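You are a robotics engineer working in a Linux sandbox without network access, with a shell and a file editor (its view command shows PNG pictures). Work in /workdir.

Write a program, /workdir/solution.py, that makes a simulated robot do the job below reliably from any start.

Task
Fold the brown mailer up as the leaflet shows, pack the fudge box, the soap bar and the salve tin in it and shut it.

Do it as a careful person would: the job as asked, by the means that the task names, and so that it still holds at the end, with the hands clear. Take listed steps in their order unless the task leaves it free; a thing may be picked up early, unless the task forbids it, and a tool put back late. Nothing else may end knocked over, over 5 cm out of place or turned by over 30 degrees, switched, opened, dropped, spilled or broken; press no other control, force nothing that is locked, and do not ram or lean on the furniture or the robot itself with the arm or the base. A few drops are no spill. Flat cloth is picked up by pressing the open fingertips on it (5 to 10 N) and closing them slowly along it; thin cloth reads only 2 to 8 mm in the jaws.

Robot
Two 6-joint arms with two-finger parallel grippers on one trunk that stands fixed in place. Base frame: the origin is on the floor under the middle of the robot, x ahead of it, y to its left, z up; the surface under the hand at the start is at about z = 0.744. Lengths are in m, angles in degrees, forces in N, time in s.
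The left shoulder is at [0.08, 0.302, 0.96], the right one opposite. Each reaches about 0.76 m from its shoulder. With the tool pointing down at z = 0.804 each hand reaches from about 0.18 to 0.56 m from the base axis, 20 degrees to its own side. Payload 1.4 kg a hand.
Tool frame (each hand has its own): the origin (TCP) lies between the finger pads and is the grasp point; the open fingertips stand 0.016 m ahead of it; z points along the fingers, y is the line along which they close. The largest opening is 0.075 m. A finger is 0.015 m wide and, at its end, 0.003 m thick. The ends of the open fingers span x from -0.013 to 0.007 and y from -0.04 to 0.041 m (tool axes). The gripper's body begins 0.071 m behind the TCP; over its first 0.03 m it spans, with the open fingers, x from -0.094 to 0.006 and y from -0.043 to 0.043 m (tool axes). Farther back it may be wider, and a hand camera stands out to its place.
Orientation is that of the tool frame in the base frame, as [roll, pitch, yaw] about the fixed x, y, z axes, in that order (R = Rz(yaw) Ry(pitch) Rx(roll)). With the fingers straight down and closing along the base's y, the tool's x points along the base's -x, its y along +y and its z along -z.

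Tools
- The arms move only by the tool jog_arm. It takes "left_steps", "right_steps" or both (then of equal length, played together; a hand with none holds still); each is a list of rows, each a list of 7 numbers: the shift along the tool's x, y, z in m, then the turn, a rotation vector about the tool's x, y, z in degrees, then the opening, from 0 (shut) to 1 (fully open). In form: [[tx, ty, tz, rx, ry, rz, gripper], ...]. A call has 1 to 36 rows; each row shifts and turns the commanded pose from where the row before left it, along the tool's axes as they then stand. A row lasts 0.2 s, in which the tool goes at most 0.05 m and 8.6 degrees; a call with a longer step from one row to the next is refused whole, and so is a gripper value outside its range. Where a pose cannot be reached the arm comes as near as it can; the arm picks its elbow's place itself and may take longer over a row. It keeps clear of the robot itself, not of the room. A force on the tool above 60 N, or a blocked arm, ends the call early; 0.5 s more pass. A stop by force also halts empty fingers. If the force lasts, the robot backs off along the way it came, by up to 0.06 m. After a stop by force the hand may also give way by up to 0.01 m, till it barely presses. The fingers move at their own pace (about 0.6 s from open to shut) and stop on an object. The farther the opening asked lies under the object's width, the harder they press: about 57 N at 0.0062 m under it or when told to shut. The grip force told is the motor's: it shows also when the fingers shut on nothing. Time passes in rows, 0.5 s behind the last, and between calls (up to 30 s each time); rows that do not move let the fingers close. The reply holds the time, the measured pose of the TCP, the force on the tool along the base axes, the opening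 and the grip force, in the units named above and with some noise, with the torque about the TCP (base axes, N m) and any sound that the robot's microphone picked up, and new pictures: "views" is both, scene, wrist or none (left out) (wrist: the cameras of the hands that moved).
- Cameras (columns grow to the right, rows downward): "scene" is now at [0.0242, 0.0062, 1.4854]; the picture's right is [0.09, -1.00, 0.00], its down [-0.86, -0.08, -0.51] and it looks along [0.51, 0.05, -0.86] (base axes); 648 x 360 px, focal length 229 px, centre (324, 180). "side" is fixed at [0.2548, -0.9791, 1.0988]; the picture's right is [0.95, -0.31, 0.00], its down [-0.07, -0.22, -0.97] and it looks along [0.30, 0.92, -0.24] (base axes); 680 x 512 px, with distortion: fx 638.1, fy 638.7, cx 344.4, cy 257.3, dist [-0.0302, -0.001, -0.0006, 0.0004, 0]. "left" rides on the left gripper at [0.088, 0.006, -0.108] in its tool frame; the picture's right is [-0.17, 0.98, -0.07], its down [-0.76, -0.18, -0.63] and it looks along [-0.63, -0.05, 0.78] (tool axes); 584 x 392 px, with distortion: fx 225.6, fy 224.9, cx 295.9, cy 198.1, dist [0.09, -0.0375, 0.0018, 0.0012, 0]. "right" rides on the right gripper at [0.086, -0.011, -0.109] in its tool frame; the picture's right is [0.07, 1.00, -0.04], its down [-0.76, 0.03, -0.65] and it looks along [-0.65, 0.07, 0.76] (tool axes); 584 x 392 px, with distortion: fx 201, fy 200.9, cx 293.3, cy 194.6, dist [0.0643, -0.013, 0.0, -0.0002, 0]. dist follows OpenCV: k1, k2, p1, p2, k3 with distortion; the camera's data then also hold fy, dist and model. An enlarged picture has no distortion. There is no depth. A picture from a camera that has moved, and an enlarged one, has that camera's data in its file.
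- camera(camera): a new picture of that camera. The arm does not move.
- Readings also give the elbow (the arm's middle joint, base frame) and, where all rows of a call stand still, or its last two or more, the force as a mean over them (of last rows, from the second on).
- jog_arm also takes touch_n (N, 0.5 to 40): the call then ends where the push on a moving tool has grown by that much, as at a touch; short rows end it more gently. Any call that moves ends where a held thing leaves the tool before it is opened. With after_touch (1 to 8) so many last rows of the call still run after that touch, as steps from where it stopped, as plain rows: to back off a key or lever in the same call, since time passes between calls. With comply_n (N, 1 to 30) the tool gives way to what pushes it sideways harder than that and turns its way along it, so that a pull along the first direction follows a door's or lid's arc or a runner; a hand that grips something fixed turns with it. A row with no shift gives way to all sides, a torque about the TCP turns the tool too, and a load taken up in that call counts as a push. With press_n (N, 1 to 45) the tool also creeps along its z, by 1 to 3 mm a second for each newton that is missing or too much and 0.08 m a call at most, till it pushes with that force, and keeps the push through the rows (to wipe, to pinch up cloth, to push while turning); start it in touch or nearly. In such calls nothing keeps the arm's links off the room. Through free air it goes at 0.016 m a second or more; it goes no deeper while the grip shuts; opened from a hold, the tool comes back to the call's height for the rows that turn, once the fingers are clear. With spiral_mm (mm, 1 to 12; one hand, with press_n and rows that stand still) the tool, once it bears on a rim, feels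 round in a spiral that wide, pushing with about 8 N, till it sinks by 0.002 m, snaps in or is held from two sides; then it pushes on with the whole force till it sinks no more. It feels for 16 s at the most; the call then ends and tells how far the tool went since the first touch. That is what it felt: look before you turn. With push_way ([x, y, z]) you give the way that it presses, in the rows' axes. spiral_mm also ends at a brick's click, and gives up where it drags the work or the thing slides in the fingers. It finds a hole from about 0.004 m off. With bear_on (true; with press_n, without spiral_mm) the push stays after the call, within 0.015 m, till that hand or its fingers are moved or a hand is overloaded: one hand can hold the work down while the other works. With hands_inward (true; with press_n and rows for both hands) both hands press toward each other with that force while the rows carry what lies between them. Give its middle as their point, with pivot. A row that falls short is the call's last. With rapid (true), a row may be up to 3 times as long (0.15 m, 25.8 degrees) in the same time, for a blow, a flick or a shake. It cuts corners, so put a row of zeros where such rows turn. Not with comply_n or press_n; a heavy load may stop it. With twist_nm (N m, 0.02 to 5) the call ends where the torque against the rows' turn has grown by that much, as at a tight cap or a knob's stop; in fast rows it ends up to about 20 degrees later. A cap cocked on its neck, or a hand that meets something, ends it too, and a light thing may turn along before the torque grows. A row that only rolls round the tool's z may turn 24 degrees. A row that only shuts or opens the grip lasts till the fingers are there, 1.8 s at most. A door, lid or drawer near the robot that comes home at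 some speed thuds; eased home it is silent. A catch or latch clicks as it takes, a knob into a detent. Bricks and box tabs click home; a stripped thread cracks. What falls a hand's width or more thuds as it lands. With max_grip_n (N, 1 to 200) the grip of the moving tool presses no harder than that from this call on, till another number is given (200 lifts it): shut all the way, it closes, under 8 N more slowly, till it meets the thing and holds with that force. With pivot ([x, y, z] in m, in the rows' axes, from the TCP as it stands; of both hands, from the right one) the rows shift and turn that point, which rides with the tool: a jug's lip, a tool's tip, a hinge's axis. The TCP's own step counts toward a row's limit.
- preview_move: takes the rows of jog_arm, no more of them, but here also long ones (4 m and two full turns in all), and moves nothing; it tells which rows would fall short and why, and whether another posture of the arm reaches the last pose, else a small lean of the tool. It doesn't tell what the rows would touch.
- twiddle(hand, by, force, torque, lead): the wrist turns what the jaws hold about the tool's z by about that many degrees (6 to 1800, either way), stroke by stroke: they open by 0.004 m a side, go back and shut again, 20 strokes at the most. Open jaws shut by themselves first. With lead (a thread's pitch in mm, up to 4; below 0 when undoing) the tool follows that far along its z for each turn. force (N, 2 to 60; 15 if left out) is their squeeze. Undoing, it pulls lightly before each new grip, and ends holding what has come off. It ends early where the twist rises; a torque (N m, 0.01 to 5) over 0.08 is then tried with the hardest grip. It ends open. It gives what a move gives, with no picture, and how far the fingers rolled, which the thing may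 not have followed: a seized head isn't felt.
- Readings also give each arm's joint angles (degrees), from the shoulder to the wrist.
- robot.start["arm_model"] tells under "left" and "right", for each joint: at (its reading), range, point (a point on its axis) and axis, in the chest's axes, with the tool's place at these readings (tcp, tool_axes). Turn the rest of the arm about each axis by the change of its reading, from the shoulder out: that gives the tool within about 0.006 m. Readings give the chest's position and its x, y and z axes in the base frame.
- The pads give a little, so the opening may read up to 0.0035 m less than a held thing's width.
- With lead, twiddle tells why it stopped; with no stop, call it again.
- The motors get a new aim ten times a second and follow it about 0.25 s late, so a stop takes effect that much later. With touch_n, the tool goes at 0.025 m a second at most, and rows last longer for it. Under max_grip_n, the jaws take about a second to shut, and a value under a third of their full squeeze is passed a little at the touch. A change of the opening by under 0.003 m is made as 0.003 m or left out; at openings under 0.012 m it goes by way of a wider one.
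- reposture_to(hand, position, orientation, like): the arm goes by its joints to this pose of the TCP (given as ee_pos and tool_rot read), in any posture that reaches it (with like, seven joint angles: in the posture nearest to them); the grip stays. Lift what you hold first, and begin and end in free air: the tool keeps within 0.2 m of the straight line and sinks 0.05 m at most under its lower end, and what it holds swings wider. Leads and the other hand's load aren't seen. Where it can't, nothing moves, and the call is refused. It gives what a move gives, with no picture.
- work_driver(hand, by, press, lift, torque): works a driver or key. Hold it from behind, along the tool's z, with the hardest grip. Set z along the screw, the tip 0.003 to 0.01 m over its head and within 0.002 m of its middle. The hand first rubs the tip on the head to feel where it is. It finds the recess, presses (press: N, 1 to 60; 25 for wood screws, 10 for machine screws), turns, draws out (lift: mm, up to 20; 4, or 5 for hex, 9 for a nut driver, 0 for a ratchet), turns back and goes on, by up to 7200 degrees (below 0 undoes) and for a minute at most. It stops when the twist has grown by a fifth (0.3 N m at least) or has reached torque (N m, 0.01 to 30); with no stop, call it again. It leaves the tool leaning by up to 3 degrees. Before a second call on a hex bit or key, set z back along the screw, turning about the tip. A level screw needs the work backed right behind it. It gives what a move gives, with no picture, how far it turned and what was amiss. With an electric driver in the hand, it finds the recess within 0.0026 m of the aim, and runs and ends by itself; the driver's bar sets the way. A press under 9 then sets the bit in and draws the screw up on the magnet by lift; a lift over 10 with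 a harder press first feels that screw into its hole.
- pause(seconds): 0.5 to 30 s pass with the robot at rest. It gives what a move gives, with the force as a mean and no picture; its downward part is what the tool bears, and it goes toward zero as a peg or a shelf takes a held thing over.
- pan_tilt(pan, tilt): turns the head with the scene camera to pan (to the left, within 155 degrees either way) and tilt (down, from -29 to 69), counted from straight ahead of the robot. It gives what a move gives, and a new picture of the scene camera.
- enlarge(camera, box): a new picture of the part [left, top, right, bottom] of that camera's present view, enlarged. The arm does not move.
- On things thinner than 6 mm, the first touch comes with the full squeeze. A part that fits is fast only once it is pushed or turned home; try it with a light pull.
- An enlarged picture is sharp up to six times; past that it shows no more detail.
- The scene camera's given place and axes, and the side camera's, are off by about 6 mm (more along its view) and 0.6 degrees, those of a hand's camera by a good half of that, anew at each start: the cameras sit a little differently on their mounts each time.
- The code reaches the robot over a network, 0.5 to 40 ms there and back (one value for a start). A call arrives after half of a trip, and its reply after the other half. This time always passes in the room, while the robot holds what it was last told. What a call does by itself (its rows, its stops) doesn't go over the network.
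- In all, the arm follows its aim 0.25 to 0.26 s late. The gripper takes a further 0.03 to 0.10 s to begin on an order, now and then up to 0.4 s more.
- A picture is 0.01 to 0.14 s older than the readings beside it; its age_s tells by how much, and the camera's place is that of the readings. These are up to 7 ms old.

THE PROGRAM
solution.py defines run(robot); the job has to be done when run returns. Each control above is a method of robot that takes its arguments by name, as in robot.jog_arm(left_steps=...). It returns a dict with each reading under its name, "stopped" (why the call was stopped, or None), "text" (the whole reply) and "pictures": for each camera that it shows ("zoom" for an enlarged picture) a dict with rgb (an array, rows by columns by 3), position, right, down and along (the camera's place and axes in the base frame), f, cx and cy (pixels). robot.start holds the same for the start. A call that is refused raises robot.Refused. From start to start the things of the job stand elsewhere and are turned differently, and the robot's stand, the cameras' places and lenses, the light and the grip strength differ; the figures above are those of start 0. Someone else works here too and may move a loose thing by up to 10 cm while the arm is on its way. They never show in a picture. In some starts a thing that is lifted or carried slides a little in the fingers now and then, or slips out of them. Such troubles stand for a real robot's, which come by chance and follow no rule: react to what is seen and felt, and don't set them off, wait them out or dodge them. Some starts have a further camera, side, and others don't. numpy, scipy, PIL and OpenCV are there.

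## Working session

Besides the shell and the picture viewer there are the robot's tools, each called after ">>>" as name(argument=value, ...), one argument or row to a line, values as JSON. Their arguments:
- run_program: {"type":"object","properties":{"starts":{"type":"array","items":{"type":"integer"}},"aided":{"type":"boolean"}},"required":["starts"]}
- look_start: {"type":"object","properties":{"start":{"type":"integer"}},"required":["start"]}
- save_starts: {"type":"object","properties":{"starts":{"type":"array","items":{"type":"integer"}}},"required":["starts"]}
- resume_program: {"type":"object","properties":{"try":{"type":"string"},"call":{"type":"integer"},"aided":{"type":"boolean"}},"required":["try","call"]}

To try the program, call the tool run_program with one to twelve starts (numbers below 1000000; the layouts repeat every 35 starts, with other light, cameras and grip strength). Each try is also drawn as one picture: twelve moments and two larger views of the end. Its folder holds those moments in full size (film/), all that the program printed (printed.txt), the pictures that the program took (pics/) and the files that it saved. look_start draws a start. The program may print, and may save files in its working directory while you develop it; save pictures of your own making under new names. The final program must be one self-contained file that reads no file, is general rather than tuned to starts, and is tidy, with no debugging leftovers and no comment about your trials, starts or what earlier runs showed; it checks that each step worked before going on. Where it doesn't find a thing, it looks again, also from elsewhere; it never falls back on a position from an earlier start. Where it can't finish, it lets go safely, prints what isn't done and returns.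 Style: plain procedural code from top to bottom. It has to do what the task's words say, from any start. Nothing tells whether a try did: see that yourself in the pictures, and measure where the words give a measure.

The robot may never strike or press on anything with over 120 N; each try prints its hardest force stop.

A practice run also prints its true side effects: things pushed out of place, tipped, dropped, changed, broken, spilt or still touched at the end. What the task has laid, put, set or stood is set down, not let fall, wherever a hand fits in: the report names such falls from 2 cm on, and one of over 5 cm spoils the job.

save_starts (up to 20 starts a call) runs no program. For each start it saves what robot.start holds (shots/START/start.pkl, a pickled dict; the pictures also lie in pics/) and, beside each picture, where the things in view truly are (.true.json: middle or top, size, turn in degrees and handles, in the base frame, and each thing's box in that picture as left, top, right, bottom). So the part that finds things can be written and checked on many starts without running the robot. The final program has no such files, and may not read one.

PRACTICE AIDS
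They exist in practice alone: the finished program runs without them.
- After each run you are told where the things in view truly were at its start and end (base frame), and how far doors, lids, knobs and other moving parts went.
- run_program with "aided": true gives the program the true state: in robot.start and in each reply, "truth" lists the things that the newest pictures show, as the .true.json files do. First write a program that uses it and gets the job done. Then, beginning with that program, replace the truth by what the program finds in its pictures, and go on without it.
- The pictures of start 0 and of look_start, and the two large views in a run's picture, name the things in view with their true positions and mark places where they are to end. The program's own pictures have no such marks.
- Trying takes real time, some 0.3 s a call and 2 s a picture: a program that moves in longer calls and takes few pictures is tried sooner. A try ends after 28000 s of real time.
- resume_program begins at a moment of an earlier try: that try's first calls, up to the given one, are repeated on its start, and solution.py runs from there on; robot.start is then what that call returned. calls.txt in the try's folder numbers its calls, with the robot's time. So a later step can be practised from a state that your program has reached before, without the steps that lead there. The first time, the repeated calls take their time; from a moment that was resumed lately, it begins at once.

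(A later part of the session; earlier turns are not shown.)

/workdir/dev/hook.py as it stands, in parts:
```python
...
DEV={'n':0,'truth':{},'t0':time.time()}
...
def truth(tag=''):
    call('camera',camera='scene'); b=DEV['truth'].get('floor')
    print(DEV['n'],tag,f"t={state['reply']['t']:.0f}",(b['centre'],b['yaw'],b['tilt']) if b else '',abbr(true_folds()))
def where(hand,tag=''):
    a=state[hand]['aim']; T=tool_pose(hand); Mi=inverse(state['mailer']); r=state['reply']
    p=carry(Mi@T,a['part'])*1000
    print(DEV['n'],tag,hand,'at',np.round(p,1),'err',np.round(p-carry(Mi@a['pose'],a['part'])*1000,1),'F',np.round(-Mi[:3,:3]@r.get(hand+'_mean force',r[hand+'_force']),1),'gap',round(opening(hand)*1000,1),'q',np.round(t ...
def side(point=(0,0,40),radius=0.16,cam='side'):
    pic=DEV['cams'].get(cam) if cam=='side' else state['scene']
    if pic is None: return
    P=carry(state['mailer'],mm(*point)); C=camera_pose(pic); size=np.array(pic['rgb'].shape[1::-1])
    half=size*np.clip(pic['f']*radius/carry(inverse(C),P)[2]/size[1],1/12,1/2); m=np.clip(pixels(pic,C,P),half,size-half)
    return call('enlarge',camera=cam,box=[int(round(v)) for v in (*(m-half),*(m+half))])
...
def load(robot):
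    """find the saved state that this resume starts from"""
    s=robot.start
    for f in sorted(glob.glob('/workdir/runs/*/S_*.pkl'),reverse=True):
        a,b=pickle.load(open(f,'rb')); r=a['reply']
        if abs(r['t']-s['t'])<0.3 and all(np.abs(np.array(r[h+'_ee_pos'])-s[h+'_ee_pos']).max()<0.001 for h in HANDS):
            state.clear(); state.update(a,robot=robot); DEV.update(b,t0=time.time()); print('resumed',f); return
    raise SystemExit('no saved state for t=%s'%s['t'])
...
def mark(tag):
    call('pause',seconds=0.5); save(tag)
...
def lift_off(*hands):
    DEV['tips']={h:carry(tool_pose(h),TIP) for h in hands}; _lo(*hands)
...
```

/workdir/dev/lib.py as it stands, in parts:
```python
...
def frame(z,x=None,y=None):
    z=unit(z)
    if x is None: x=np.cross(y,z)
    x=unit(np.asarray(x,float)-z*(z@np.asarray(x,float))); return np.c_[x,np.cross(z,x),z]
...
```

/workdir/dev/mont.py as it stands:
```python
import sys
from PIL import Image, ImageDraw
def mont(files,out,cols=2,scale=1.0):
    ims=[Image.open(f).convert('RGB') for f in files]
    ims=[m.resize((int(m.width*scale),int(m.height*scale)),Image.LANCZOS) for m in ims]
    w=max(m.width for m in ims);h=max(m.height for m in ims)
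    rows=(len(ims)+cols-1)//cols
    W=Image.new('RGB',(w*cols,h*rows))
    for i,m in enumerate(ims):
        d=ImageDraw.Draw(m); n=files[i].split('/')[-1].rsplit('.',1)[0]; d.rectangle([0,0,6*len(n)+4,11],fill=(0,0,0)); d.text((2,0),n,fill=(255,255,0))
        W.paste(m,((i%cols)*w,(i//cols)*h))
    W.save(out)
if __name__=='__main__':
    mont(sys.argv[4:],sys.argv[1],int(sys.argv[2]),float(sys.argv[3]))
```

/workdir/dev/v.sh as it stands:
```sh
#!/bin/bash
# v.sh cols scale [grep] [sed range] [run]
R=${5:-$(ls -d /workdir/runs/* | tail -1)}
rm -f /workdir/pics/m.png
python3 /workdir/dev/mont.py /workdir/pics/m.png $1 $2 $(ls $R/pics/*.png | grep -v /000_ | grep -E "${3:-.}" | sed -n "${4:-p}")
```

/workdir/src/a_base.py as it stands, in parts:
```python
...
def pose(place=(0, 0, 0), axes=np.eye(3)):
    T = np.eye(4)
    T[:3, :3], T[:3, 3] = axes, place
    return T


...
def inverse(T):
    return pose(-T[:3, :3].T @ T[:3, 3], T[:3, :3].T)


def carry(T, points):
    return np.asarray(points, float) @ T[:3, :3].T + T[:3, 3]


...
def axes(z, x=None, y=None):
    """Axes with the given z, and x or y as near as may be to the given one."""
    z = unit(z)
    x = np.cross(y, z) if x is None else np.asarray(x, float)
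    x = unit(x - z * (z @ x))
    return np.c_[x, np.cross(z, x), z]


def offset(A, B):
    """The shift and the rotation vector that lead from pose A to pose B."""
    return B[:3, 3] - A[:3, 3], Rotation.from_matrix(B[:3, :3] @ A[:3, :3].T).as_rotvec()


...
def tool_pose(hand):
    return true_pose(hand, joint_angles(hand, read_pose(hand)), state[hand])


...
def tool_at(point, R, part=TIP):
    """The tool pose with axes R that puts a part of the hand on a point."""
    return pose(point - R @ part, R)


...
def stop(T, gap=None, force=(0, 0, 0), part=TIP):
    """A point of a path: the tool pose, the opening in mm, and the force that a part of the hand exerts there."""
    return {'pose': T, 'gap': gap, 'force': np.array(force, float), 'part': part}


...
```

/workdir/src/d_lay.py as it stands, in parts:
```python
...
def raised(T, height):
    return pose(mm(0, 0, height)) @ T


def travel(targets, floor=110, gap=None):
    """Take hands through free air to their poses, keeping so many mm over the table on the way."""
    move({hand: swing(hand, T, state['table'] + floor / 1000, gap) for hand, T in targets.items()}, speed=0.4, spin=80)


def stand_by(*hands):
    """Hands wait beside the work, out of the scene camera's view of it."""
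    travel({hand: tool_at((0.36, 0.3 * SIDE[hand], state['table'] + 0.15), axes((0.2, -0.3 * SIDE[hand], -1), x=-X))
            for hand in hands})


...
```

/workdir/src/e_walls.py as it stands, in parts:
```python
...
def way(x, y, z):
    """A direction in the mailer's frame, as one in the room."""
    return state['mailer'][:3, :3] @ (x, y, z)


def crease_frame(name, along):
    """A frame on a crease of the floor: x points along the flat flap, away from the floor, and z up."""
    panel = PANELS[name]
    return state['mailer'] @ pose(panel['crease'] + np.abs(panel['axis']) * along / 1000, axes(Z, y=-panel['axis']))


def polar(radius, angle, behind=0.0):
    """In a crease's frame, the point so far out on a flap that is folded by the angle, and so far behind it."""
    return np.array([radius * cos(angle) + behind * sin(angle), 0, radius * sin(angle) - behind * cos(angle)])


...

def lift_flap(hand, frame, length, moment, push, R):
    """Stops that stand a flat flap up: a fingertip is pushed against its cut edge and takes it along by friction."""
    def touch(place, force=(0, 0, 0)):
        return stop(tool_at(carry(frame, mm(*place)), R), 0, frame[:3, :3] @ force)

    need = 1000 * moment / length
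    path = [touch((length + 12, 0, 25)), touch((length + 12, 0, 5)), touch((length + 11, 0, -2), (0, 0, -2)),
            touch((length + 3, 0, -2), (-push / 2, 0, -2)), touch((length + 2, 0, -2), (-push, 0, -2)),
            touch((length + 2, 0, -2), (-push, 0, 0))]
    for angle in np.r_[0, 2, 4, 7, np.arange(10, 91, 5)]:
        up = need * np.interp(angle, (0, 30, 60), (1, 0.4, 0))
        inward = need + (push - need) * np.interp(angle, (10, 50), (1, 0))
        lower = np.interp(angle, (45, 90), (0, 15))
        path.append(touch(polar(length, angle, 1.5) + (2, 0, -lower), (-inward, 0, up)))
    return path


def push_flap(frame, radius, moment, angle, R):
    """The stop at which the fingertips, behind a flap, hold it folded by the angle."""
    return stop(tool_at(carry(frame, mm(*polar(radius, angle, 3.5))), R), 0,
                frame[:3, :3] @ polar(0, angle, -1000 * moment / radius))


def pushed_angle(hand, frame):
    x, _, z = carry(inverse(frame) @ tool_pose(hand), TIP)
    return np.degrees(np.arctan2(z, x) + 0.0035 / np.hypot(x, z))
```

View /workdir/pics/m.png

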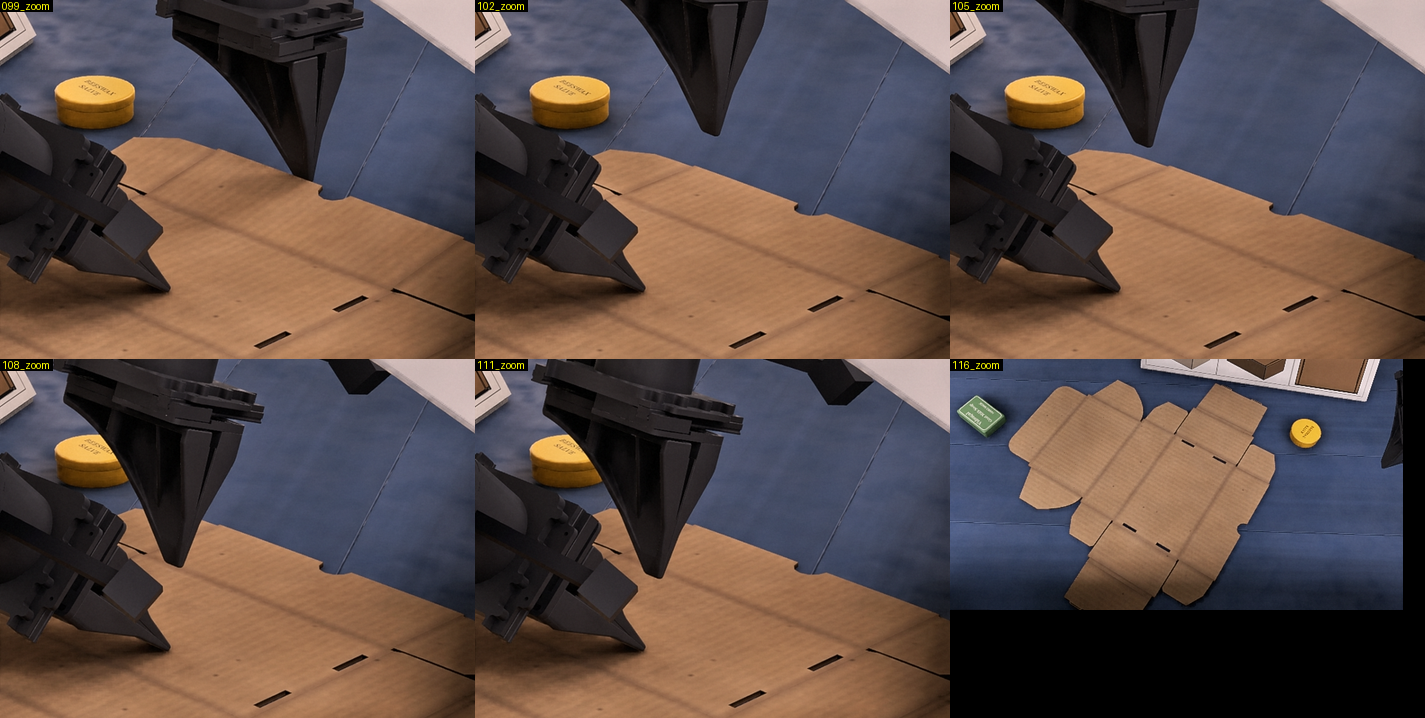

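```bash
cd /workdir && python3 - <<'EOF'
import re
s=open('src/e_walls.py').read()
a=s.index('def lift_flap'); b=s.index('def push_flap')
s=s[:a]+'''def lift_flap(hand, frame, length, moment, push, R, top):
    """Start a flat flap's fold: a fingertip is pushed against its cut edge and takes it along by friction."""
    def touch(place, force=(0, 0, 0)):
        return stop(tool_at(carry(frame, mm(*place)), R), 0, frame[:3, :3] @ force)

    def arc(angle, along, across):
        return touch(polar(length, angle, 1) + (2, 0, 0), polar(-along, angle, -across))

    need = 1000 * moment / length
    travel({hand: touch((length + 10, 0, 50))['pose']}, floor=50, gap=0)
    move({hand: [touch((length + 10, 0, 4))]}, speed=0.1)
    move({hand: [touch((length + 10, 0, -1.5), (0, 0, -1.5))] * 2
          + [touch((length + 2, 0, -1.5), (-f, 0, -1.5)) for f in np.linspace(3, push, 5)]}, speed=0.015)
    move({hand: [arc(a, push, need * min(1, a / 6)) for a in np.r_[3, 6, np.arange(10, top + 1, 5)]]})
    if np.linalg.norm(offset(tool_pose(hand), state[hand]['aim']['pose'])[0]) > 0.015:
        return False
    back = np.linspace(0, 1, 6)[1:]
    move({hand: [arc(top * (1 - u / 2), push * (1 - u), need * (1 - u)) for u in back]
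          + [touch(polar(length, top / 2, 1) + (8, 0, 0))]})
    return True


'''+s[b:]
open('src/e_walls.py','w').write(s)
EOF
cat >> dev/hook.py <<'EOF'
_mv=move
def move(paths,*a,**k):
    r=_mv(paths,*a,**k)
    if DEV.get('trace'):
        for h in paths: where(h)
    return r
EOF
cat > solution.py <<'EOF'
exec(open('/workdir/dev/hook.py').read())
def run(robot):
    load(robot); DEV['trace']=1
    h='right'; F=crease_frame('front wall',30); lean=lambda t:axes(way(0,sin(t),-cos(t)),x=way(-1,0,0))
    print(lift_flap(h,F,64.6,0.22,10,lean(5),40)); truth(); side((0,-80,30),0.08)
    R=lean(30)
    move({h:[stop(tool_at(carry(F,mm(66,0,4)),R)),push_flap(F,52,0,12,R)]}); truth(); side((0,-80,30),0.08)
    move({h:[push_flap(F,52,0.22,a,R) for a in range(20,91,7)]}); truth(f'{pushed_angle(h,F):.0f}'); side((0,-50,40),0.1)
    move({h:[push_flap(F,50,0.22,a,lean(30-(a-90)/5)) for a in range(95,146,5)]}); truth(f'{pushed_angle(h,F):.0f}'); side((0,-50,40),0.1)
    move({h:[push_flap(F,50,0.22,a,lean(18)) for a in (150,)]},wait=1); truth(f'{pushed_angle(h,F):.0f}'); side((0,-50,40),0.1)
    move({h:[push_flap(F,50,0,a,lean(20)) for a in range(145,59,-10)]}); DEV['trace']=0; lift_off('left','right'); stand_by('left','right'); truth('rest'); side((0,0,30),0.2,'scene')
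    mark('front')
EOF
```

```text
(no output)
```

>>> resume_program(
  try="025_start8",
  call=73,
  aided=true,
)

```text
start 8: the program ran to its end; ended at 133 s after 24 calls; force stops 0; side effects: none; picture: runs/027_start8/film.png
truly, at the start (base frame, m): brown mailer middle [0.368, 0.042, 0.74], turned 1.0 degrees; fudge box middle [0.269, 0.498, 0.75], turned 164.0 degrees; brown mailer inside top [0.368, 0.046, 0.742], turned 1.0 degrees; soap bar middle [0.511, 0.309, 0.749], turned 45.0 degrees; salve tin middle [0.492, -0.259, 0.748], turned 139.0 degrees; brown mailer left front ear middle [0.248, -0.05, 0.74], turned to -0.0 degrees (shut 90.0, open 0.0); brown mailer left outer wall middle [0.237, 0.04, 0.74], turned to -0.0 degrees (shut 90.0, open 0.0); brown mailer front wall middle [0.369, -0.049, 0.74], turned to 0.0 degrees (shut 90.0, open 0.0); brown mailer left wall top middle [0.201, 0.039, 0.74], turned to -0.0 degrees (shut 90.0, open 0.0); brown mailer left inner wall middle [0.166, 0.038, 0.74], turned to -0.0 degrees (shut 90.0, open 0.0); brown mailer left back ear middle [0.245, 0.13, 0.74], turned to 0.0 degrees (shut 90.0, open 0.0); brown mailer lid middle [0.364, 0.223, 0.74], turned to -0.0 degrees (shut 90.0, open 0.0); brown mailer back wall middle [0.366, 0.134, 0.74], turned to -0.0 degrees (shut 90.0, open 0.0); brown mailer left lid wing middle [0.253, 0.222, 0.74], turned to 0.0 degrees (shut 90.0, open 0.0); brown mailer tuck flap middle [0.363, 0.31, 0.74], turned to -0.0 degrees (shut 90.0, open 0.0); brown mailer right front ear middle [0.491, -0.046, 0.74], turned to -0.0 degrees (shut 90.0, open 0.0)
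truly, at the end (base frame, m): brown mailer middle [0.387, -0.024, 0.74], turned -31.0 degrees; fudge box middle [0.269, 0.498, 0.75], turned 164.0 degrees; brown mailer inside top [0.389, -0.021, 0.742], turned -31.0 degrees; soap bar middle [0.525, 0.309, 0.749], turned 51.0 degrees; salve tin middle [0.492, -0.259, 0.748], turned 139.0 degrees; brown mailer left lid wing middle [0.384, 0.189, 0.74], turned to 0.1 degrees (shut 90.0, open 0.0); brown mailer right front ear middle [0.446, -0.163, 0.74], turned to 0.1 degrees (shut 90.0, open 0.0); brown mailer left back ear middle [0.329, 0.115, 0.74], turned to 0.2 degrees (shut 90.0, open 0.0); brown mailer tuck flap middle [0.524, 0.206, 0.74], turned to 0.0 degrees (shut 90.0, open 0.0); brown mailer lid middle [0.48, 0.132, 0.74], turned to -0.0 degrees (shut 90.0, open 0.0); brown mailer front wall middle [0.341, -0.103, 0.74], turned to 0.0 degrees (shut 90.0, open 0.0); brown mailer back wall middle [0.434, 0.055, 0.74], turned to 0.0 degrees (shut 90.0, open 0.0); brown mailer left inner wall middle [0.213, 0.079, 0.741], turned to 0.0 degrees (shut 90.0, open 0.0); brown mailer left wall top middle [0.244, 0.061, 0.74], turned to 0.0 degrees (shut 90.0, open 0.0); brown mailer left outer wall middle [0.274, 0.043, 0.74], turned to 0.1 degrees (shut 90.0, open 0.0); brown mailer right outer wall middle [0.5, -0.091, 0.74], turned to 0.1 degrees (shut 90.0, open 0.0)
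truly, parts that move: brown mailer left front ear turns from 90 (shut) to 0 (open) degrees: -0 at the start, -0 to -0 on the way, 0 at the end; brown mailer left outer wall turns from 90 (shut) to 0 (open) degrees: -0 at the start, -0 to 0.1 on the way, 0.1 at the end; brown mailer front wall turns from 90 (shut) to 0 (open) degrees: 0 at the start, 0 to 0.8 on the way, 0 at the end; brown mailer left wall top turns from 90 (shut) to 0 (open) degrees: -0 at the start, -0 to -0 on the way, 0 at the end; brown mailer left inner wall turns from 90 (shut) to 0 (open) degrees: -0 at the start, -0 to -0 on the way, 0 at the end; brown mailer left back ear turns from 90 (shut) to 0 (open) degrees: 0 at the start, 0 to 0.2 on the way, 0.2 at the end; brown mailer lid turns from 90 (shut) to 0 (open) degrees: -0 at the start, -0.1 to -0 on the way, -0 at the end; brown mailer back wall turns from 90 (shut) to 0 (open) degrees: -0 at the start, -0 to -0 on the way, 0 at the end
resumed /workdir/runs/025_start8/S_pre.pkl
74  right at [  28.4 -133.8   51. ] err [-1.6 -0.2 -0.5] F [ 0.1 -0.1 -0.6] gap 0.0 q [ 21.  21. 123.  33.  86.  52.]
75  right at [  27.3 -134.6    5.2] err [-2.7 -1.  -0.3] F [ 0.3 -0.3 -0.1] gap 0.0 q [ 21.  28. 126.  23.  87.  52.]
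76  right at [  34.1 -112.6    2.3] err [ 4.1 13.   2.3] F [0.5 7.1 0.6] gap 0.0 q [ 22.  30. 124.  20.  86.  53.]
77  right at [ 51.1 -40.1  63.4] err [21.1 71.  21.1] F [1.7 2.4 0.7] gap 0.0 q [ 24.  25. 117.  20.  82.  57.]
False
78  t=116 ([0.387, -0.024, 0.74], -31.0, 0) 
80  right at [  29.7 -111.8    8.3] err [-0.3 -1.2 -0.6] F [0.4 0.3 2.1] gap 0.0 q [ 14.  25. 142.  -8.  69.  49.]
81  t=118 ([0.387, -0.024, 0.74], -31.0, 0) 
83  right at [ 37.1 -39.   69.5] err [ 7.1 23.5 16. ] F [1.  1.  0.3] gap 0.0 q [ 21.  20. 131.  -1.  69.  56.]
84 109 t=121 ([0.387, -0.024, 0.74], -31.0, 0) 
86  right at [ 30.9 -13.6  29.5] err [ 0.9  6.4 -3.5] F [ 1.2  2.1 -1.3] gap 0.0 q [ 28.  33. 113.  17.  80.  61.]
87 152 t=124 ([0.387, -0.024, 0.74], -31.0, 0) 
89  right at [ 29.8 -14.2  23.7] err [-0.2  3.3 -5.8] F [-0.   1.2 -0.1] gap 0.0 q [ 28.  34. 112.  18.  81.  61.]
90 158 t=126 ([0.387, -0.024, 0.74], -31.0, 0) 
92  right at [ 29.6 -84.2  44.6] err [-0.4 -0.9 -0.8] F [-1.5 -2.4  0.7] gap 0.0 q [ 21.  21. 128.  16.  78.  54.]
95 rest t=132 ([0.387, -0.024, 0.74], -31.0, 0) 
SAVED front at call 97 t=133 real=36
```

```bash
cd /workdir && dev/v.sh 3 0.7 zoom
```

```text
(no output)
```

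View /workdir/pics/m.png

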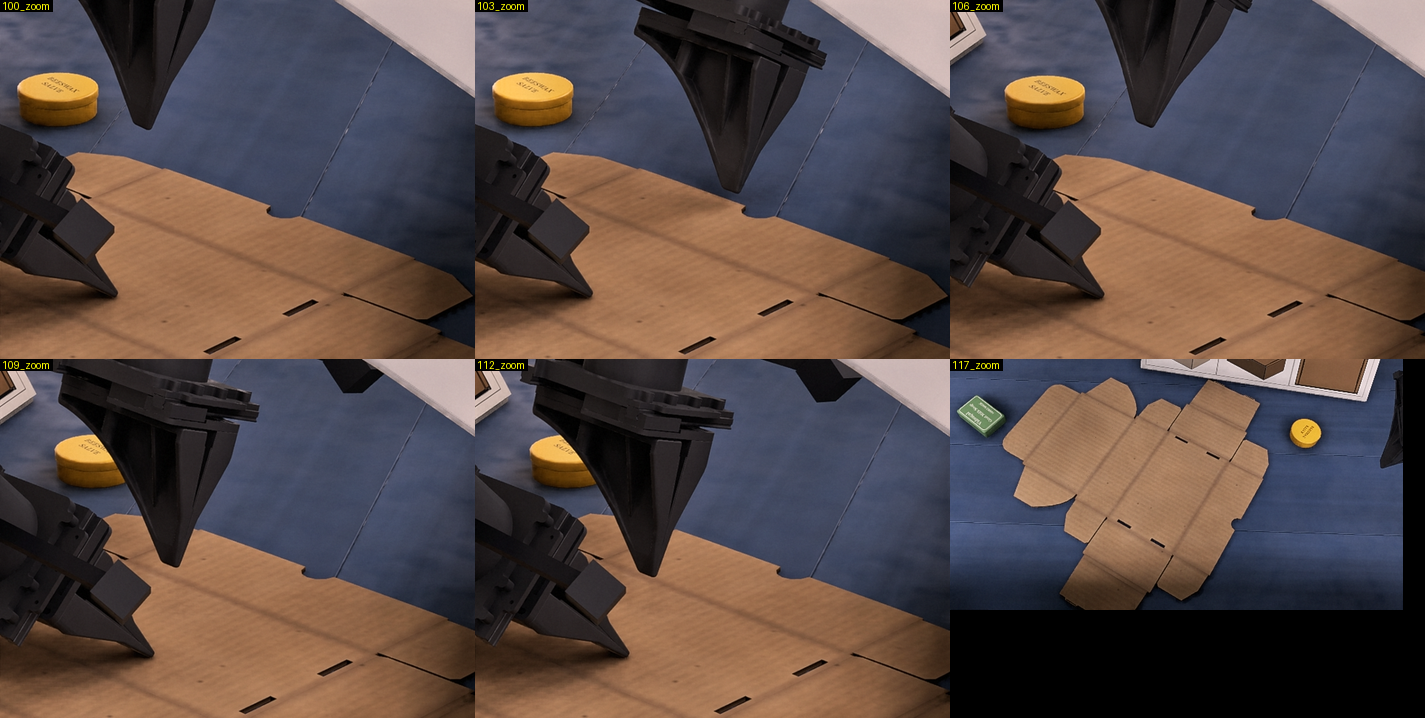

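```bash
cd /workdir && cat > solution.py <<'EOF'
exec(open('/workdir/dev/hook.py').read())
def braced(hand,path):
    o=state[OTHER[hand]]['aim']
    return {hand:path,OTHER[hand]:[stop(o['pose'],force=o['force']*Z-0.8*s['force']*(1,1,0)) for s in path]}
def run(robot):
    load(robot)
    h='right'; F=crease_frame('front wall',30); L=64.6
    lean=lambda t:axes(way(0,sin(t),-cos(t)),x=way(-1,0,0))
    edge=lambda t:axes(way(0,sin(t),-cos(t)),x=way(0,1,0))
    slant=lambda t:axes(way(0,sin(t),-cos(t)),x=way(0,-1,0))
    print(lean(0)[:,1]@way(0,1,0))
    for name,R,gap,part in (('closed9',lean(9),0,mm(-3,2,16)),('pad5',lean(6),75,mm(-3,-37.5,16)),('pad15',lean(15),75,mm(-3,-37.5,16)),('pad30',lean(30),75,mm(-3,-37.5,16)),('closed25',lean(25),0,mm(-3,2,16))):
        d=np.zeros(3)
        def touch(place, force=(0, 0, 0)):
            return stop(tool_at(carry(F, mm(*place))+d, R,part), gap, F[:3, :3] @ force,part)
        def at(): return np.round(carry(inverse(F),carry(tool_pose(h),part)-d)*1000,1)
        move(braced(h,[touch((L+8,0,30))]),speed=0.1)
        move({h:[touch((L+6,0,4))]},speed=0.1)
        move(braced(h,[touch((L+6,0,-1.5),(0,0,-3))]*2+[touch((L,0,-1.5),(-4,0,-3))]),speed=0.012); a0=at()
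        d=carry(tool_pose(h),part)-carry(F,mm(L,0,-1.5))
        move(braced(h,[touch((L,0,-1.5),(-f,0,-3)) for f in (5,6.5,8,9,10)])); a1=at()
        arc=lambda a,p,n:touch(polar(L,a,1.5),polar(-p,a,-n))
        move(braced(h,[arc(0,10,0),arc(3,10,1.5),arc(6,10,2.7),arc(10,10,3.4)])); log=[at()]
        side((30,-125,12),0.02)
        for p in (10,10,9,8,7,6,5,4,3,2):
            if log[-1][0]<L-8: break
            move(braced(h,[arc(10,p,3.4)])); log.append(at())
        print(name,a0,a1,'slip at',p,[float(l[2]) for l in log]); 
        move(braced(h,[stop(raised(state[h]['aim']['pose'],3))])); truth()
EOF
```

```text
(no output)
```

>>> resume_program(
  try="025_start8",
  call=73,
  aided=true,
)

```text
start 8: the program ran to its end; ended at 158 s after 52 calls; force stops 0; side effects: farm box is still touched; picture: runs/028_start8/film.png
truly, at the start (base frame, m): brown mailer middle [0.368, 0.042, 0.74], turned 1.0 degrees; fudge box middle [0.269, 0.498, 0.75], turned 164.0 degrees; brown mailer inside top [0.368, 0.046, 0.742], turned 1.0 degrees; soap bar middle [0.511, 0.309, 0.749], turned 45.0 degrees; salve tin middle [0.492, -0.259, 0.748], turned 139.0 degrees; brown mailer left front ear middle [0.248, -0.05, 0.74], turned to -0.0 degrees (shut 90.0, open 0.0); brown mailer left outer wall middle [0.237, 0.04, 0.74], turned to -0.0 degrees (shut 90.0, open 0.0); brown mailer front wall middle [0.369, -0.049, 0.74], turned to 0.0 degrees (shut 90.0, open 0.0); brown mailer left wall top middle [0.201, 0.039, 0.74], turned to -0.0 degrees (shut 90.0, open 0.0); brown mailer left inner wall middle [0.166, 0.038, 0.74], turned to -0.0 degrees (shut 90.0, open 0.0); brown mailer left back ear middle [0.245, 0.13, 0.74], turned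 to 0.0 degrees (shut 90.0, open 0.0); brown mailer lid middle [0.364, 0.223, 0.74], turned to -0.0 degrees (shut 90.0, open 0.0); brown mailer back wall middle [0.366, 0.134, 0.74], turned to -0.0 degrees (shut 90.0, open 0.0); brown mailer left lid wing middle [0.253, 0.222, 0.74], turned to 0.0 degrees (shut 90.0, open 0.0); brown mailer tuck flap middle [0.363, 0.31, 0.74], turned to -0.0 degrees (shut 90.0, open 0.0); brown mailer right front ear middle [0.491, -0.046, 0.74], turned to -0.0 degrees (shut 90.0, open 0.0)
truly, at the end (base frame, m): brown mailer middle [0.38, -0.033, 0.74], turned -31.0 degrees; fudge box middle [0.269, 0.498, 0.75], turned 164.0 degrees; brown mailer inside top [0.383, -0.03, 0.742], turned -31.0 degrees; soap bar middle [0.525, 0.309, 0.749], turned 51.0 degrees; salve tin middle [0.492, -0.259, 0.748], turned 139.0 degrees; brown mailer front wall middle [0.333, -0.111, 0.74], turned to -0.0 degrees (shut 90.0, open 0.0); brown mailer back wall middle [0.428, 0.045, 0.74], turned to 0.0 degrees (shut 90.0, open 0.0); brown mailer right front ear middle [0.437, -0.173, 0.74], turned to 0.1 degrees (shut 90.0, open 0.0); brown mailer left back ear middle [0.324, 0.107, 0.74], turned to 0.1 degrees (shut 90.0, open 0.0); brown mailer left outer wall middle [0.268, 0.035, 0.74], turned to 0.0 degrees (shut 90.0, open 0.0); brown mailer right back ear middle [0.531, -0.019, 0.74], turned to 0.1 degrees (shut 90.0, open 0.0); brown mailer right outer wall middle [0.492, -0.101, 0.74], turned to 0.0 degrees (shut 90.0, open 0.0); brown mailer lid middle [0.475, 0.122, 0.74], turned to -0.0 degrees (shut 90.0, open 0.0); brown mailer left front ear middle [0.23, -0.047, 0.74], turned to 0.0 degrees (shut 90.0, open 0.0); brown mailer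 left wall top middle [0.238, 0.053, 0.74], turned to 0.0 degrees (shut 90.0, open 0.0); brown mailer right wall top middle [0.523, -0.12, 0.74], turned to -0.0 degrees (shut 90.0, open 0.0)
truly, parts that move: brown mailer left front ear turns from 90 (shut) to 0 (open) degrees: -0 at the start, -0 to -0 on the way, 0 at the end; brown mailer left outer wall turns from 90 (shut) to 0 (open) degrees: -0 at the start, -0 to -0 on the way, 0 at the end; brown mailer front wall turns from 90 (shut) to 0 (open) degrees: 0 at the start, 0 to 11.1 on the way, -0 at the end; brown mailer left wall top turns from 90 (shut) to 0 (open) degrees: -0 at the start, -0 to -0 on the way, 0 at the end; brown mailer left inner wall turns from 90 (shut) to 0 (open) degrees: -0 at the start, -0 to -0 on the way, 0 at the end; brown mailer left back ear turns from 90 (shut) to 0 (open) degrees: 0 at the start, 0 to 0.1 on the way, 0.1 at the end; brown mailer lid turns from 90 (shut) to 0 (open) degrees: -0 at the start, -0 to -0 on the way, -0 at the end; brown mailer back wall turns from 90 (shut) to 0 (open) degrees: -0 at the start, -0 to -0 on the way, 0 at the end
resumed /workdir/runs/025_start8/S_pre.pkl
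1.0
closed9 [63.5 -0.  -0.4] [62.8  1.6 -0.6] slip at 8 [11.6, 11.7, 11.7, 33.6]
84  t=120 ([0.38, -0.033, 0.74], -31.0, 0) 
pad5 [68.6 -2.1 -1.3] [57.1  2.  -1. ] slip at 10 [11.0]
92  t=127 ([0.38, -0.033, 0.74], -31.0, 0) 
pad15 [63.3 -0.1 -1.1] [62.4  1.6 -0.8] slip at 2 [10.5, 10.8, 10.8, 11.5, 11.7, 11.8, 12.2, 12.6, 12.5, 16.8]
109  t=142 ([0.38, -0.033, 0.74], -31.0, 0) 
pad30 [61.5  1.9  2.1] [ 9.  21.8 26.7] slip at 10 [54.7]
117  t=150 ([0.38, -0.033, 0.74], -31.0, 0) 
closed25 [59.5  1.8  3.2] [15.9 20.7 27.9] slip at 10 [55.8]
125  t=158 ([0.38, -0.033, 0.74], -31.0, 0)
```

```bash
cd /workdir && dev/v.sh 3 0.6 zoom
```

```text
(no output)
```

View /workdir/pics/m.png

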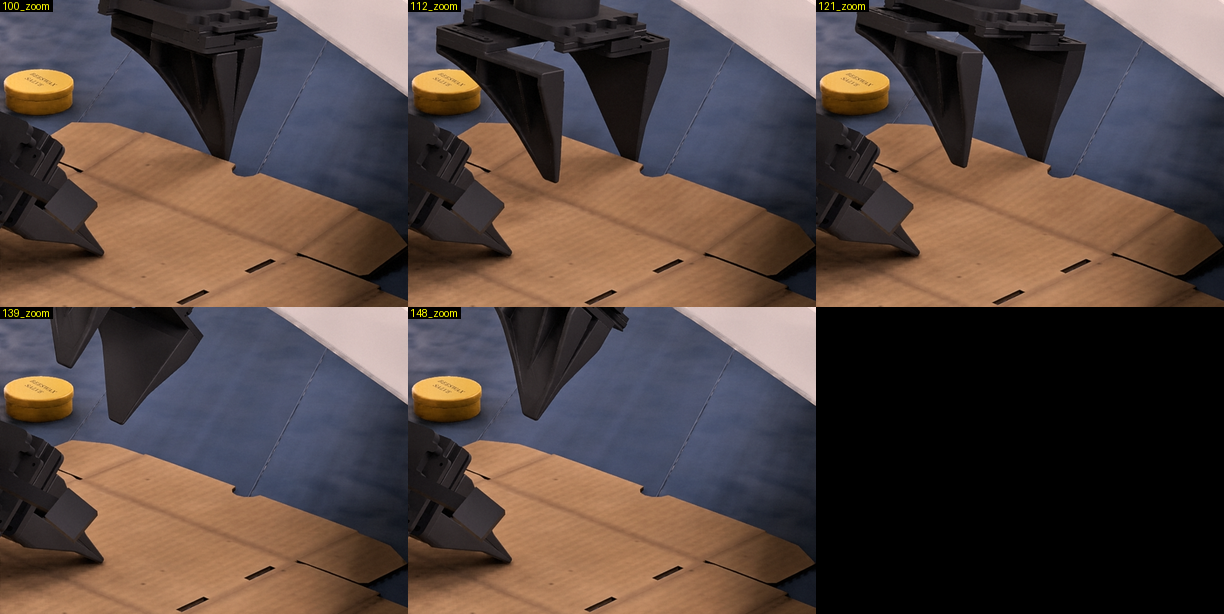

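```bash
cd /workdir
python3 - <<'EOF'
s=open('src/e_walls.py').read()
a=s.index('def lift_flap'); b=s.index('def push_flap')
s=s[:a]+'''def work(hand, path, **options):
    """One hand goes through its stops while the other, which holds the mailer, braces against its push."""
    hold = state[OTHER[hand]]['aim']
    return move({hand: path, OTHER[hand]: [dict(hold, force=hold['force'] * Z - 0.6 * s['force'] * (1, 1, 0))
                                           for s in path]}, **options)


def pad(R, toward, gap):
    """The end of the pad of that finger which lies toward a direction."""
    return TIP + mm(0, np.sign(R[:, 1] @ toward) * gap / 2, 0)


def lift_flap(hand, frame, length, moment, camera, top):
    """Start a flat flap's fold: a finger's pad is pushed against its cut edge and takes it along by friction."""
    R = axes(frame[:3, :3] @ (-sin(15), 0, -cos(15)), x=camera)
    part, need = pad(R, frame[:3, 0], 45), 1000 * moment / length
    push = 2 + 2 * need

    def touch(place, force=(0, 0, 0)):
        return stop(tool_at(carry(frame, mm(*place)), R, part), 45, frame[:3, :3] @ force, part)

    def arc(angle, along, across):
        return touch(polar(length, angle, 1.5), polar(-along, angle, -across))

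    travel({hand: touch((length + 5, 0, 50))['pose']}, floor=50, gap=45)
    move({hand: [touch((length + 5, 0, 10)), touch((length + 5, 0, 3))]})
    work(hand, [touch((length + 4, 0, -1.5), (-f, 0, -4)) for f in np.linspace(0, max(push, 6), 7)])
    frame = pose(carry(tool_pose(hand), part) - carry(frame, mm(length, 0, -1.5))) @ frame
    work(hand, [arc(a, push * np.interp(a, (10, 50), (1, 0.7)), need * min(1, a / 8))
                for a in np.r_[0, 3, 6, np.arange(10, top + 1, 8)]])
    if np.linalg.norm(offset(tool_pose(hand), state[hand]['aim']['pose'])[0]) > 0.015:
        return False
    work(hand, [arc(top * (1 - u / 2), 0.7 * push * (1 - u), need * (1 - u)) for u in np.linspace(0.25, 1, 4)]
         + [touch(polar(length, top / 2, 1.5) + (12, 0, 0))])
    return True


'''+s[b:]
open('src/e_walls.py','w').write(s)
EOF
cat > solution.py <<'EOF'
exec(open('/workdir/dev/hook.py').read())
def run(robot):
    load(robot); DEV['trace']='right'
    h='right'; F=crease_frame('front wall',30); lean=lambda t:axes(way(0,sin(t),-cos(t)),x=way(-1,0,0))
    print(lift_flap(h,F,64.6,0.22,way(-1,0,0),50)); truth(); side((0,-80,30),0.08)
    R=lean(30)
    move({h:[stop(tool_at(carry(F,mm(72,0,35)),R),0),stop(tool_at(carry(F,mm(66,0,5)),R)),push_flap(F,52,0,12,R)]}); truth(); side((0,-80,30),0.08)
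    work(h,[push_flap(F,52,0.22*min(1,(a-20)/25),a,R) for a in range(20,91,7)]); truth(f'{pushed_angle(h,F):.0f}'); side((0,-50,40),0.1)
    work(h,[push_flap(F,50,0.22,a,lean(30-(a-90)/5)) for a in range(95,146,5)]); truth(f'{pushed_angle(h,F):.0f}'); side((0,-50,40),0.1)
    work(h,[push_flap(F,50,0.22,a,lean(18)) for a in (150,)],wait=1); truth(f'{pushed_angle(h,F):.0f}'); side((0,-50,40),0.1)
    work(h,[push_flap(F,50,0,a,lean(20)) for a in range(145,59,-10)]); DEV['trace']=0; lift_off('left','right'); stand_by('left','right'); truth('rest'); side((0,0,30),0.2,'scene')
    mark('front')
EOF
python3 - <<'EOF'
s=open('/workdir/dev/hook.py').read()
s=s.replace("for h in paths: where(h)","for h in paths:\n            if DEV['trace'] in (1,h): where(h)")
open('/workdir/dev/hook.py','w').write(s)
EOF
```

```text
(no output)
```

>>> resume_program(
  try="025_start8",
  call=73,
  aided=true,
)

```text
start 8: the program ran to its end; ended at 132 s after 24 calls; force stops 0; side effects: none; picture: runs/029_start8/film.png
truly, at the start (base frame, m): brown mailer middle [0.368, 0.042, 0.74], turned 1.0 degrees; fudge box middle [0.269, 0.498, 0.75], turned 164.0 degrees; brown mailer inside top [0.368, 0.046, 0.742], turned 1.0 degrees; soap bar middle [0.511, 0.309, 0.749], turned 45.0 degrees; salve tin middle [0.492, -0.259, 0.748], turned 139.0 degrees; brown mailer left front ear middle [0.248, -0.05, 0.74], turned to -0.0 degrees (shut 90.0, open 0.0); brown mailer left outer wall middle [0.237, 0.04, 0.74], turned to -0.0 degrees (shut 90.0, open 0.0); brown mailer front wall middle [0.369, -0.049, 0.74], turned to 0.0 degrees (shut 90.0, open 0.0); brown mailer left wall top middle [0.201, 0.039, 0.74], turned to -0.0 degrees (shut 90.0, open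 0.0); brown mailer left inner wall middle [0.166, 0.038, 0.74], turned to -0.0 degrees (shut 90.0, open 0.0); brown mailer left back ear middle [0.245, 0.13, 0.74], turned to 0.0 degrees (shut 90.0, open 0.0); brown mailer lid middle [0.364, 0.223, 0.74], turned to -0.0 degrees (shut 90.0, open 0.0); brown mailer back wall middle [0.366, 0.134, 0.74], turned to -0.0 degrees (shut 90.0, open 0.0); brown mailer left lid wing middle [0.253, 0.222, 0.74], turned to 0.0 degrees (shut 90.0, open 0.0); brown mailer tuck flap middle [0.363, 0.31, 0.74], turned to -0.0 degrees (shut 90.0, open 0.0); brown mailer right front ear middle [0.491, -0.046, 0.74], turned to -0.0 degrees (shut 90.0, open 0.0)
truly, at the end (base frame, m): brown mailer middle [0.381, -0.033, 0.74], turned -31.0 degrees; fudge box middle [0.269, 0.498, 0.75], turned 164.0 degrees; brown mailer inside top [0.383, -0.029, 0.742], turned -31.0 degrees; soap bar middle [0.525, 0.309, 0.749], turned 51.0 degrees; salve tin middle [0.492, -0.259, 0.748], turned 139.0 degrees; brown mailer left lid wing middle [0.38, 0.181, 0.74], turned to 0.1 degrees (shut 90.0, open 0.0); brown mailer right front ear middle [0.438, -0.172, 0.74], turned to 0.1 degrees (shut 90.0, open 0.0); brown mailer left back ear middle [0.324, 0.107, 0.74], turned to 0.1 degrees (shut 90.0, open 0.0); brown mailer tuck flap middle [0.519, 0.197, 0.74], turned to 0.0 degrees (shut 90.0, open 0.0); brown mailer front wall middle [0.334, -0.111, 0.74], turned to 0.0 degrees (shut 90.0, open 0.0); brown mailer lid middle [0.475, 0.123, 0.74], turned to -0.0 degrees (shut 90.0, open 0.0); brown mailer right outer wall middle [0.493, -0.1, 0.74], turned to 0.0 degrees (shut 90.0, open 0.0); brown mailer right wall top middle [0.524, -0.119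, 0.74], turned to -0.0 degrees (shut 90.0, open 0.0); brown mailer back wall middle [0.428, 0.046, 0.74], turned to 0.0 degrees (shut 90.0, open 0.0); brown mailer left inner wall middle [0.208, 0.072, 0.741], turned to 0.0 degrees (shut 90.0, open 0.0); brown mailer right inner wall middle [0.554, -0.137, 0.74], turned to -0.0 degrees (shut 90.0, open 0.0)
truly, parts that move: brown mailer left front ear turns from 90 (shut) to 0 (open) degrees: -0 at the start, -0 to -0 on the way, 0 at the end; brown mailer left outer wall turns from 90 (shut) to 0 (open) degrees: -0 at the start, -0 to 0.1 on the way, 0 at the end; brown mailer front wall turns from 90 (shut) to 0 (open) degrees: 0 at the start, 0 to 0 on the way, 0 at the end; brown mailer left wall top turns from 90 (shut) to 0 (open) degrees: -0 at the start, -0 to -0 on the way, 0 at the end; brown mailer left inner wall turns from 90 (shut) to 0 (open) degrees: -0 at the start, -0 to -0 on the way, 0 at the end; brown mailer left back ear turns from 90 (shut) to 0 (open) degrees: 0 at the start, 0 to 0.1 on the way, 0.1 at the end; brown mailer lid turns from 90 (shut) to 0 (open) degrees: -0 at the start, -0 to -0 on the way, -0 at the end; brown mailer back wall turns from 90 (shut) to 0 (open) degrees: -0 at the start, -0 to -0 on the way, 0 at the end
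resumed /workdir/runs/025_start8/S_pre.pkl
74  right at [  29.8 -107.6   58.4] err [-0.2 -0.7  1.1] F [ 0.3 -1.8 -1.9] gap 44.4 q [ 20.  18. 126.  24.  80.  52.]
75  right at [  28.7 -107.3   10.3] err [-1.3 -0.4 -0. ] F [ 0.2 -0.2 -1.4] gap 44.4 q [ 20.  26. 130.  13.  80.  53.]
76  right at [  31.  -120.8    1.6] err [1.  6.8 1.6] F [ 1.2  8.4 -4.8] gap 45.1 q [ 21.  27. 130.  10.  80.  53.]
77  right at [ 42.8 -54.8  65.7] err [11.8 44.1 14.1] F [ 0.1 -0.   1.7] gap 44.4 q [ 24.  22. 119.  17.  78.  57.]
False
78  t=116 ([0.381, -0.033, 0.74], -31.0, 0) 
80  right at [  28.1 -130.8   -2. ] err [-1.9 -0.8  0.4] F [0.8 1.1 0. ] gap 0.0 q [ 14.  24. 143.  -9.  69.  50.]
81  t=117 ([0.381, -0.033, 0.74], -31.0, 0) 
83  right at [ 36.3 -38.4  69.5] err [ 6.3 24.1 16. ] F [0.1 1.4 1.9] gap 0.0 q [ 21.  20. 131.  -1.  70.  56.]
84 110 t=120 ([0.381, -0.033, 0.74], -31.0, 0) 
86  right at [ 30.9 -13.8  29.2] err [ 0.9  6.2 -3.8] F [ 1.4  4.5 -2.1] gap 0.0 q [ 28.  33. 114.  16.  80.  61.]
87 152 t=123 ([0.381, -0.033, 0.74], -31.0, 0) 
89  right at [ 30.2 -14.3  23.8] err [ 0.2  3.1 -5.7] F [ 0.3  1.  -0.4] gap 0.0 q [ 28.  34. 112.  17.  81.  61.]
90 157 t=125 ([0.381, -0.033, 0.74], -31.0, 0) 
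92  right at [ 28.  -84.6  45.4] err [-2.  -1.3  0. ] F [-2.  -2.6  1.4] gap 0.0 q [ 21.  21. 128.  15.  77.  54.]
95 rest t=131 ([0.381, -0.033, 0.74], -31.0, 0) 
SAVED front at call 97 t=132 real=48
```

```bash
cd /workdir && dev/v.sh 3 0.6 zoom
```

```text
(no output)
```

View /workdir/pics/m.png

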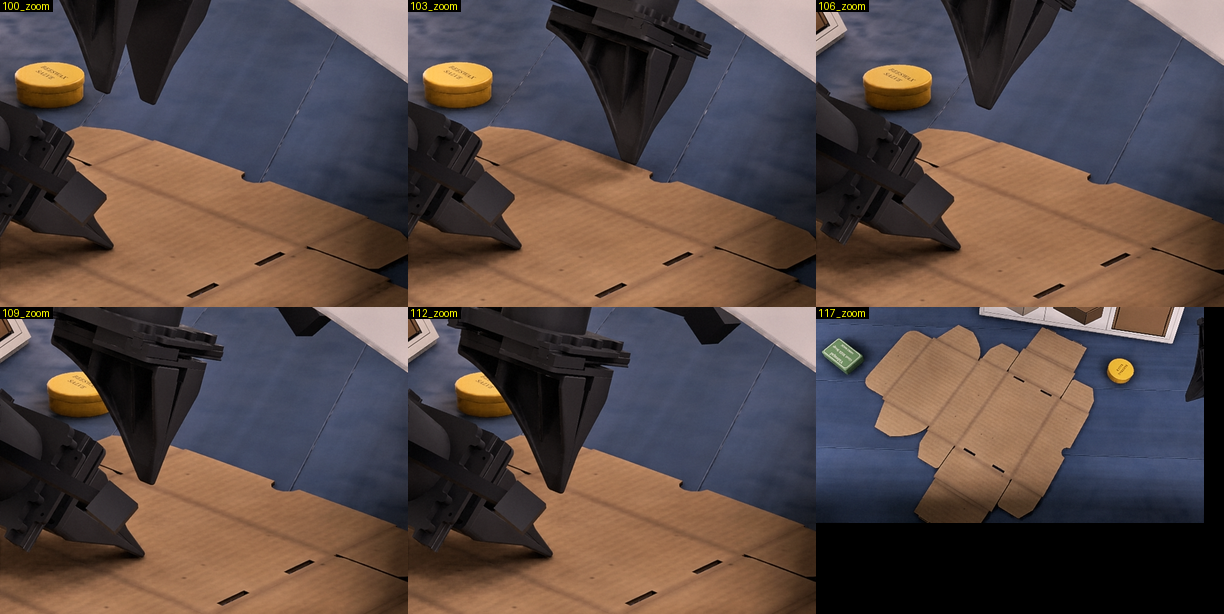

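```bash
cd /workdir && python3 - <<'EOF'
s=open('src/e_walls.py').read()
s=s.replace('''    move({hand: [touch((length + 5, 0, 10)), touch((length + 5, 0, 3))]})
    work(hand, [touch((length + 4, 0, -1.5), (-f, 0, -4)) for f in np.linspace(0, max(push, 6), 7)])
''','''    move({hand: [touch((length + 4, 0, z)) for z in (10, 3, -1.5)] + [touch((length + 4, 0, -1.5), (-1, 0, -6))]})
    work(hand, [touch((length, 0, -1.5), (-f, 0, -6)) for f in np.linspace(2, max(push, 8), 7)])
''')
open('src/e_walls.py','w').write(s)
s=open('solution.py').read()
s=s.replace("print(lift_flap(h,F,64.6,0.22,way(-1,0,0),50)); truth(); side((0,-80,30),0.08)","ok=lift_flap(h,F,64.6,0.22,way(-1,0,0),50); truth(); side((0,-80,30),0.08)\n    if not ok: return")
open('solution.py','w').write(s)
EOF
```

```text
(no output)
```

>>> resume_program(
  try="025_start8",
  call=73,
  aided=true,
)

```text
start 8: the program ran to its end; ended at 116 s after 6 calls; force stops 0; side effects: farm box is still touched; picture: runs/030_start8/film.png
truly, at the start (base frame, m): brown mailer middle [0.368, 0.042, 0.74], turned 1.0 degrees; fudge box middle [0.269, 0.498, 0.75], turned 164.0 degrees; brown mailer inside top [0.368, 0.046, 0.742], turned 1.0 degrees; soap bar middle [0.511, 0.309, 0.749], turned 45.0 degrees; salve tin middle [0.492, -0.259, 0.748], turned 139.0 degrees; brown mailer left front ear middle [0.248, -0.05, 0.74], turned to -0.0 degrees (shut 90.0, open 0.0); brown mailer left outer wall middle [0.237, 0.04, 0.74], turned to -0.0 degrees (shut 90.0, open 0.0); brown mailer front wall middle [0.369, -0.049, 0.74], turned to 0.0 degrees (shut 90.0, open 0.0); brown mailer left wall top middle [0.201, 0.039, 0.74], turned to -0.0 degrees (shut 90.0, open 0.0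); brown mailer left inner wall middle [0.166, 0.038, 0.74], turned to -0.0 degrees (shut 90.0, open 0.0); brown mailer left back ear middle [0.245, 0.13, 0.74], turned to 0.0 degrees (shut 90.0, open 0.0); brown mailer lid middle [0.364, 0.223, 0.74], turned to -0.0 degrees (shut 90.0, open 0.0); brown mailer back wall middle [0.366, 0.134, 0.74], turned to -0.0 degrees (shut 90.0, open 0.0); brown mailer left lid wing middle [0.253, 0.222, 0.74], turned to 0.0 degrees (shut 90.0, open 0.0); brown mailer tuck flap middle [0.363, 0.31, 0.74], turned to -0.0 degrees (shut 90.0, open 0.0); brown mailer right front ear middle [0.491, -0.046, 0.74], turned to -0.0 degrees (shut 90.0, open 0.0)
truly, at the end (base frame, m): brown mailer middle [0.381, -0.033, 0.74], turned -31.0 degrees; fudge box middle [0.269, 0.498, 0.75], turned 164.0 degrees; brown mailer inside top [0.383, -0.029, 0.742], turned -31.0 degrees; soap bar middle [0.525, 0.309, 0.749], turned 51.0 degrees; salve tin middle [0.492, -0.259, 0.748], turned 139.0 degrees; brown mailer back wall middle [0.428, 0.046, 0.74], turned to 0.0 degrees (shut 90.0, open 0.0); brown mailer front wall middle [0.333, -0.111, 0.742], turned to 2.5 degrees (shut 90.0, open 0.0); brown mailer right front ear middle [0.438, -0.173, 0.742], turned to 0.1 degrees (shut 90.0, open 0.0); brown mailer left back ear middle [0.324, 0.107, 0.74], turned to 0.1 degrees (shut 90.0, open 0.0); brown mailer left outer wall middle [0.269, 0.035, 0.74], turned to 0.0 degrees (shut 90.0, open 0.0); brown mailer right outer wall middle [0.493, -0.101, 0.74], turned to 0.1 degrees (shut 90.0, open 0.0); brown mailer right back ear middle [0.531, -0.019, 0.74], turned to 0.1 degrees (shut 90.0, open 0.0); brown mailer lid middle [0.475, 0.122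, 0.74], turned to -0.0 degrees (shut 90.0, open 0.0); brown mailer right wall top middle [0.523, -0.119, 0.74], turned to -0.0 degrees (shut 90.0, open 0.0); brown mailer left wall top middle [0.238, 0.054, 0.74], turned to 0.0 degrees (shut 90.0, open 0.0); brown mailer left front ear middle [0.23, -0.047, 0.742], turned to 0.0 degrees (shut 90.0, open 0.0)
truly, parts that move: brown mailer left front ear turns from 90 (shut) to 0 (open) degrees: -0 at the start, -0 to -0 on the way, 0 at the end; brown mailer left outer wall turns from 90 (shut) to 0 (open) degrees: -0 at the start, -0 to -0 on the way, 0 at the end; brown mailer front wall turns from 90 (shut) to 0 (open) degrees: 0 at the start, 0 to 2.5 on the way, 2.5 at the end; brown mailer left wall top turns from 90 (shut) to 0 (open) degrees: -0 at the start, -0 to -0 on the way, 0 at the end; brown mailer left inner wall turns from 90 (shut) to 0 (open) degrees: -0 at the start, -0 to -0 on the way, 0 at the end; brown mailer left back ear turns from 90 (shut) to 0 (open) degrees: 0 at the start, 0 to 0.1 on the way, 0.1 at the end; brown mailer lid turns from 90 (shut) to 0 (open) degrees: -0 at the start, -0 to -0 on the way, -0 at the end; brown mailer back wall turns from 90 (shut) to 0 (open) degrees: -0 at the start, -0 to -0 on the way, 0 at the end
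resumed /workdir/runs/025_start8/S_pre.pkl
74  right at [  29.8 -107.6   58.4] err [-0.2 -0.7  1.1] F [ 0.3 -1.8 -1.9] gap 44.4 q [ 20.  18. 126.  24.  80.  52.]
75  right at [  28.7 -128.4   -0.2] err [-1.3 -0.8 -0.2] F [-0.5  0.4 -7.7] gap 44.4 q [ 21.  27. 130.  12.  80.  53.]
76  right at [  31.7 -120.2    1. ] err [1.7 3.4 1. ] F [-1.6  9.  -4.3] gap 45.1 q [ 21.  28. 129.  11.  80.  53.]
77  right at [ 46.6 -54.8  67.6] err [14.9 43.6 16.6] F [0.6 1.2 0.1] gap 44.4 q [ 24.  22. 119.  17.  78.  57.]
78  t=116 ([0.381, -0.033, 0.74], -31.0, 0) fw=2
```

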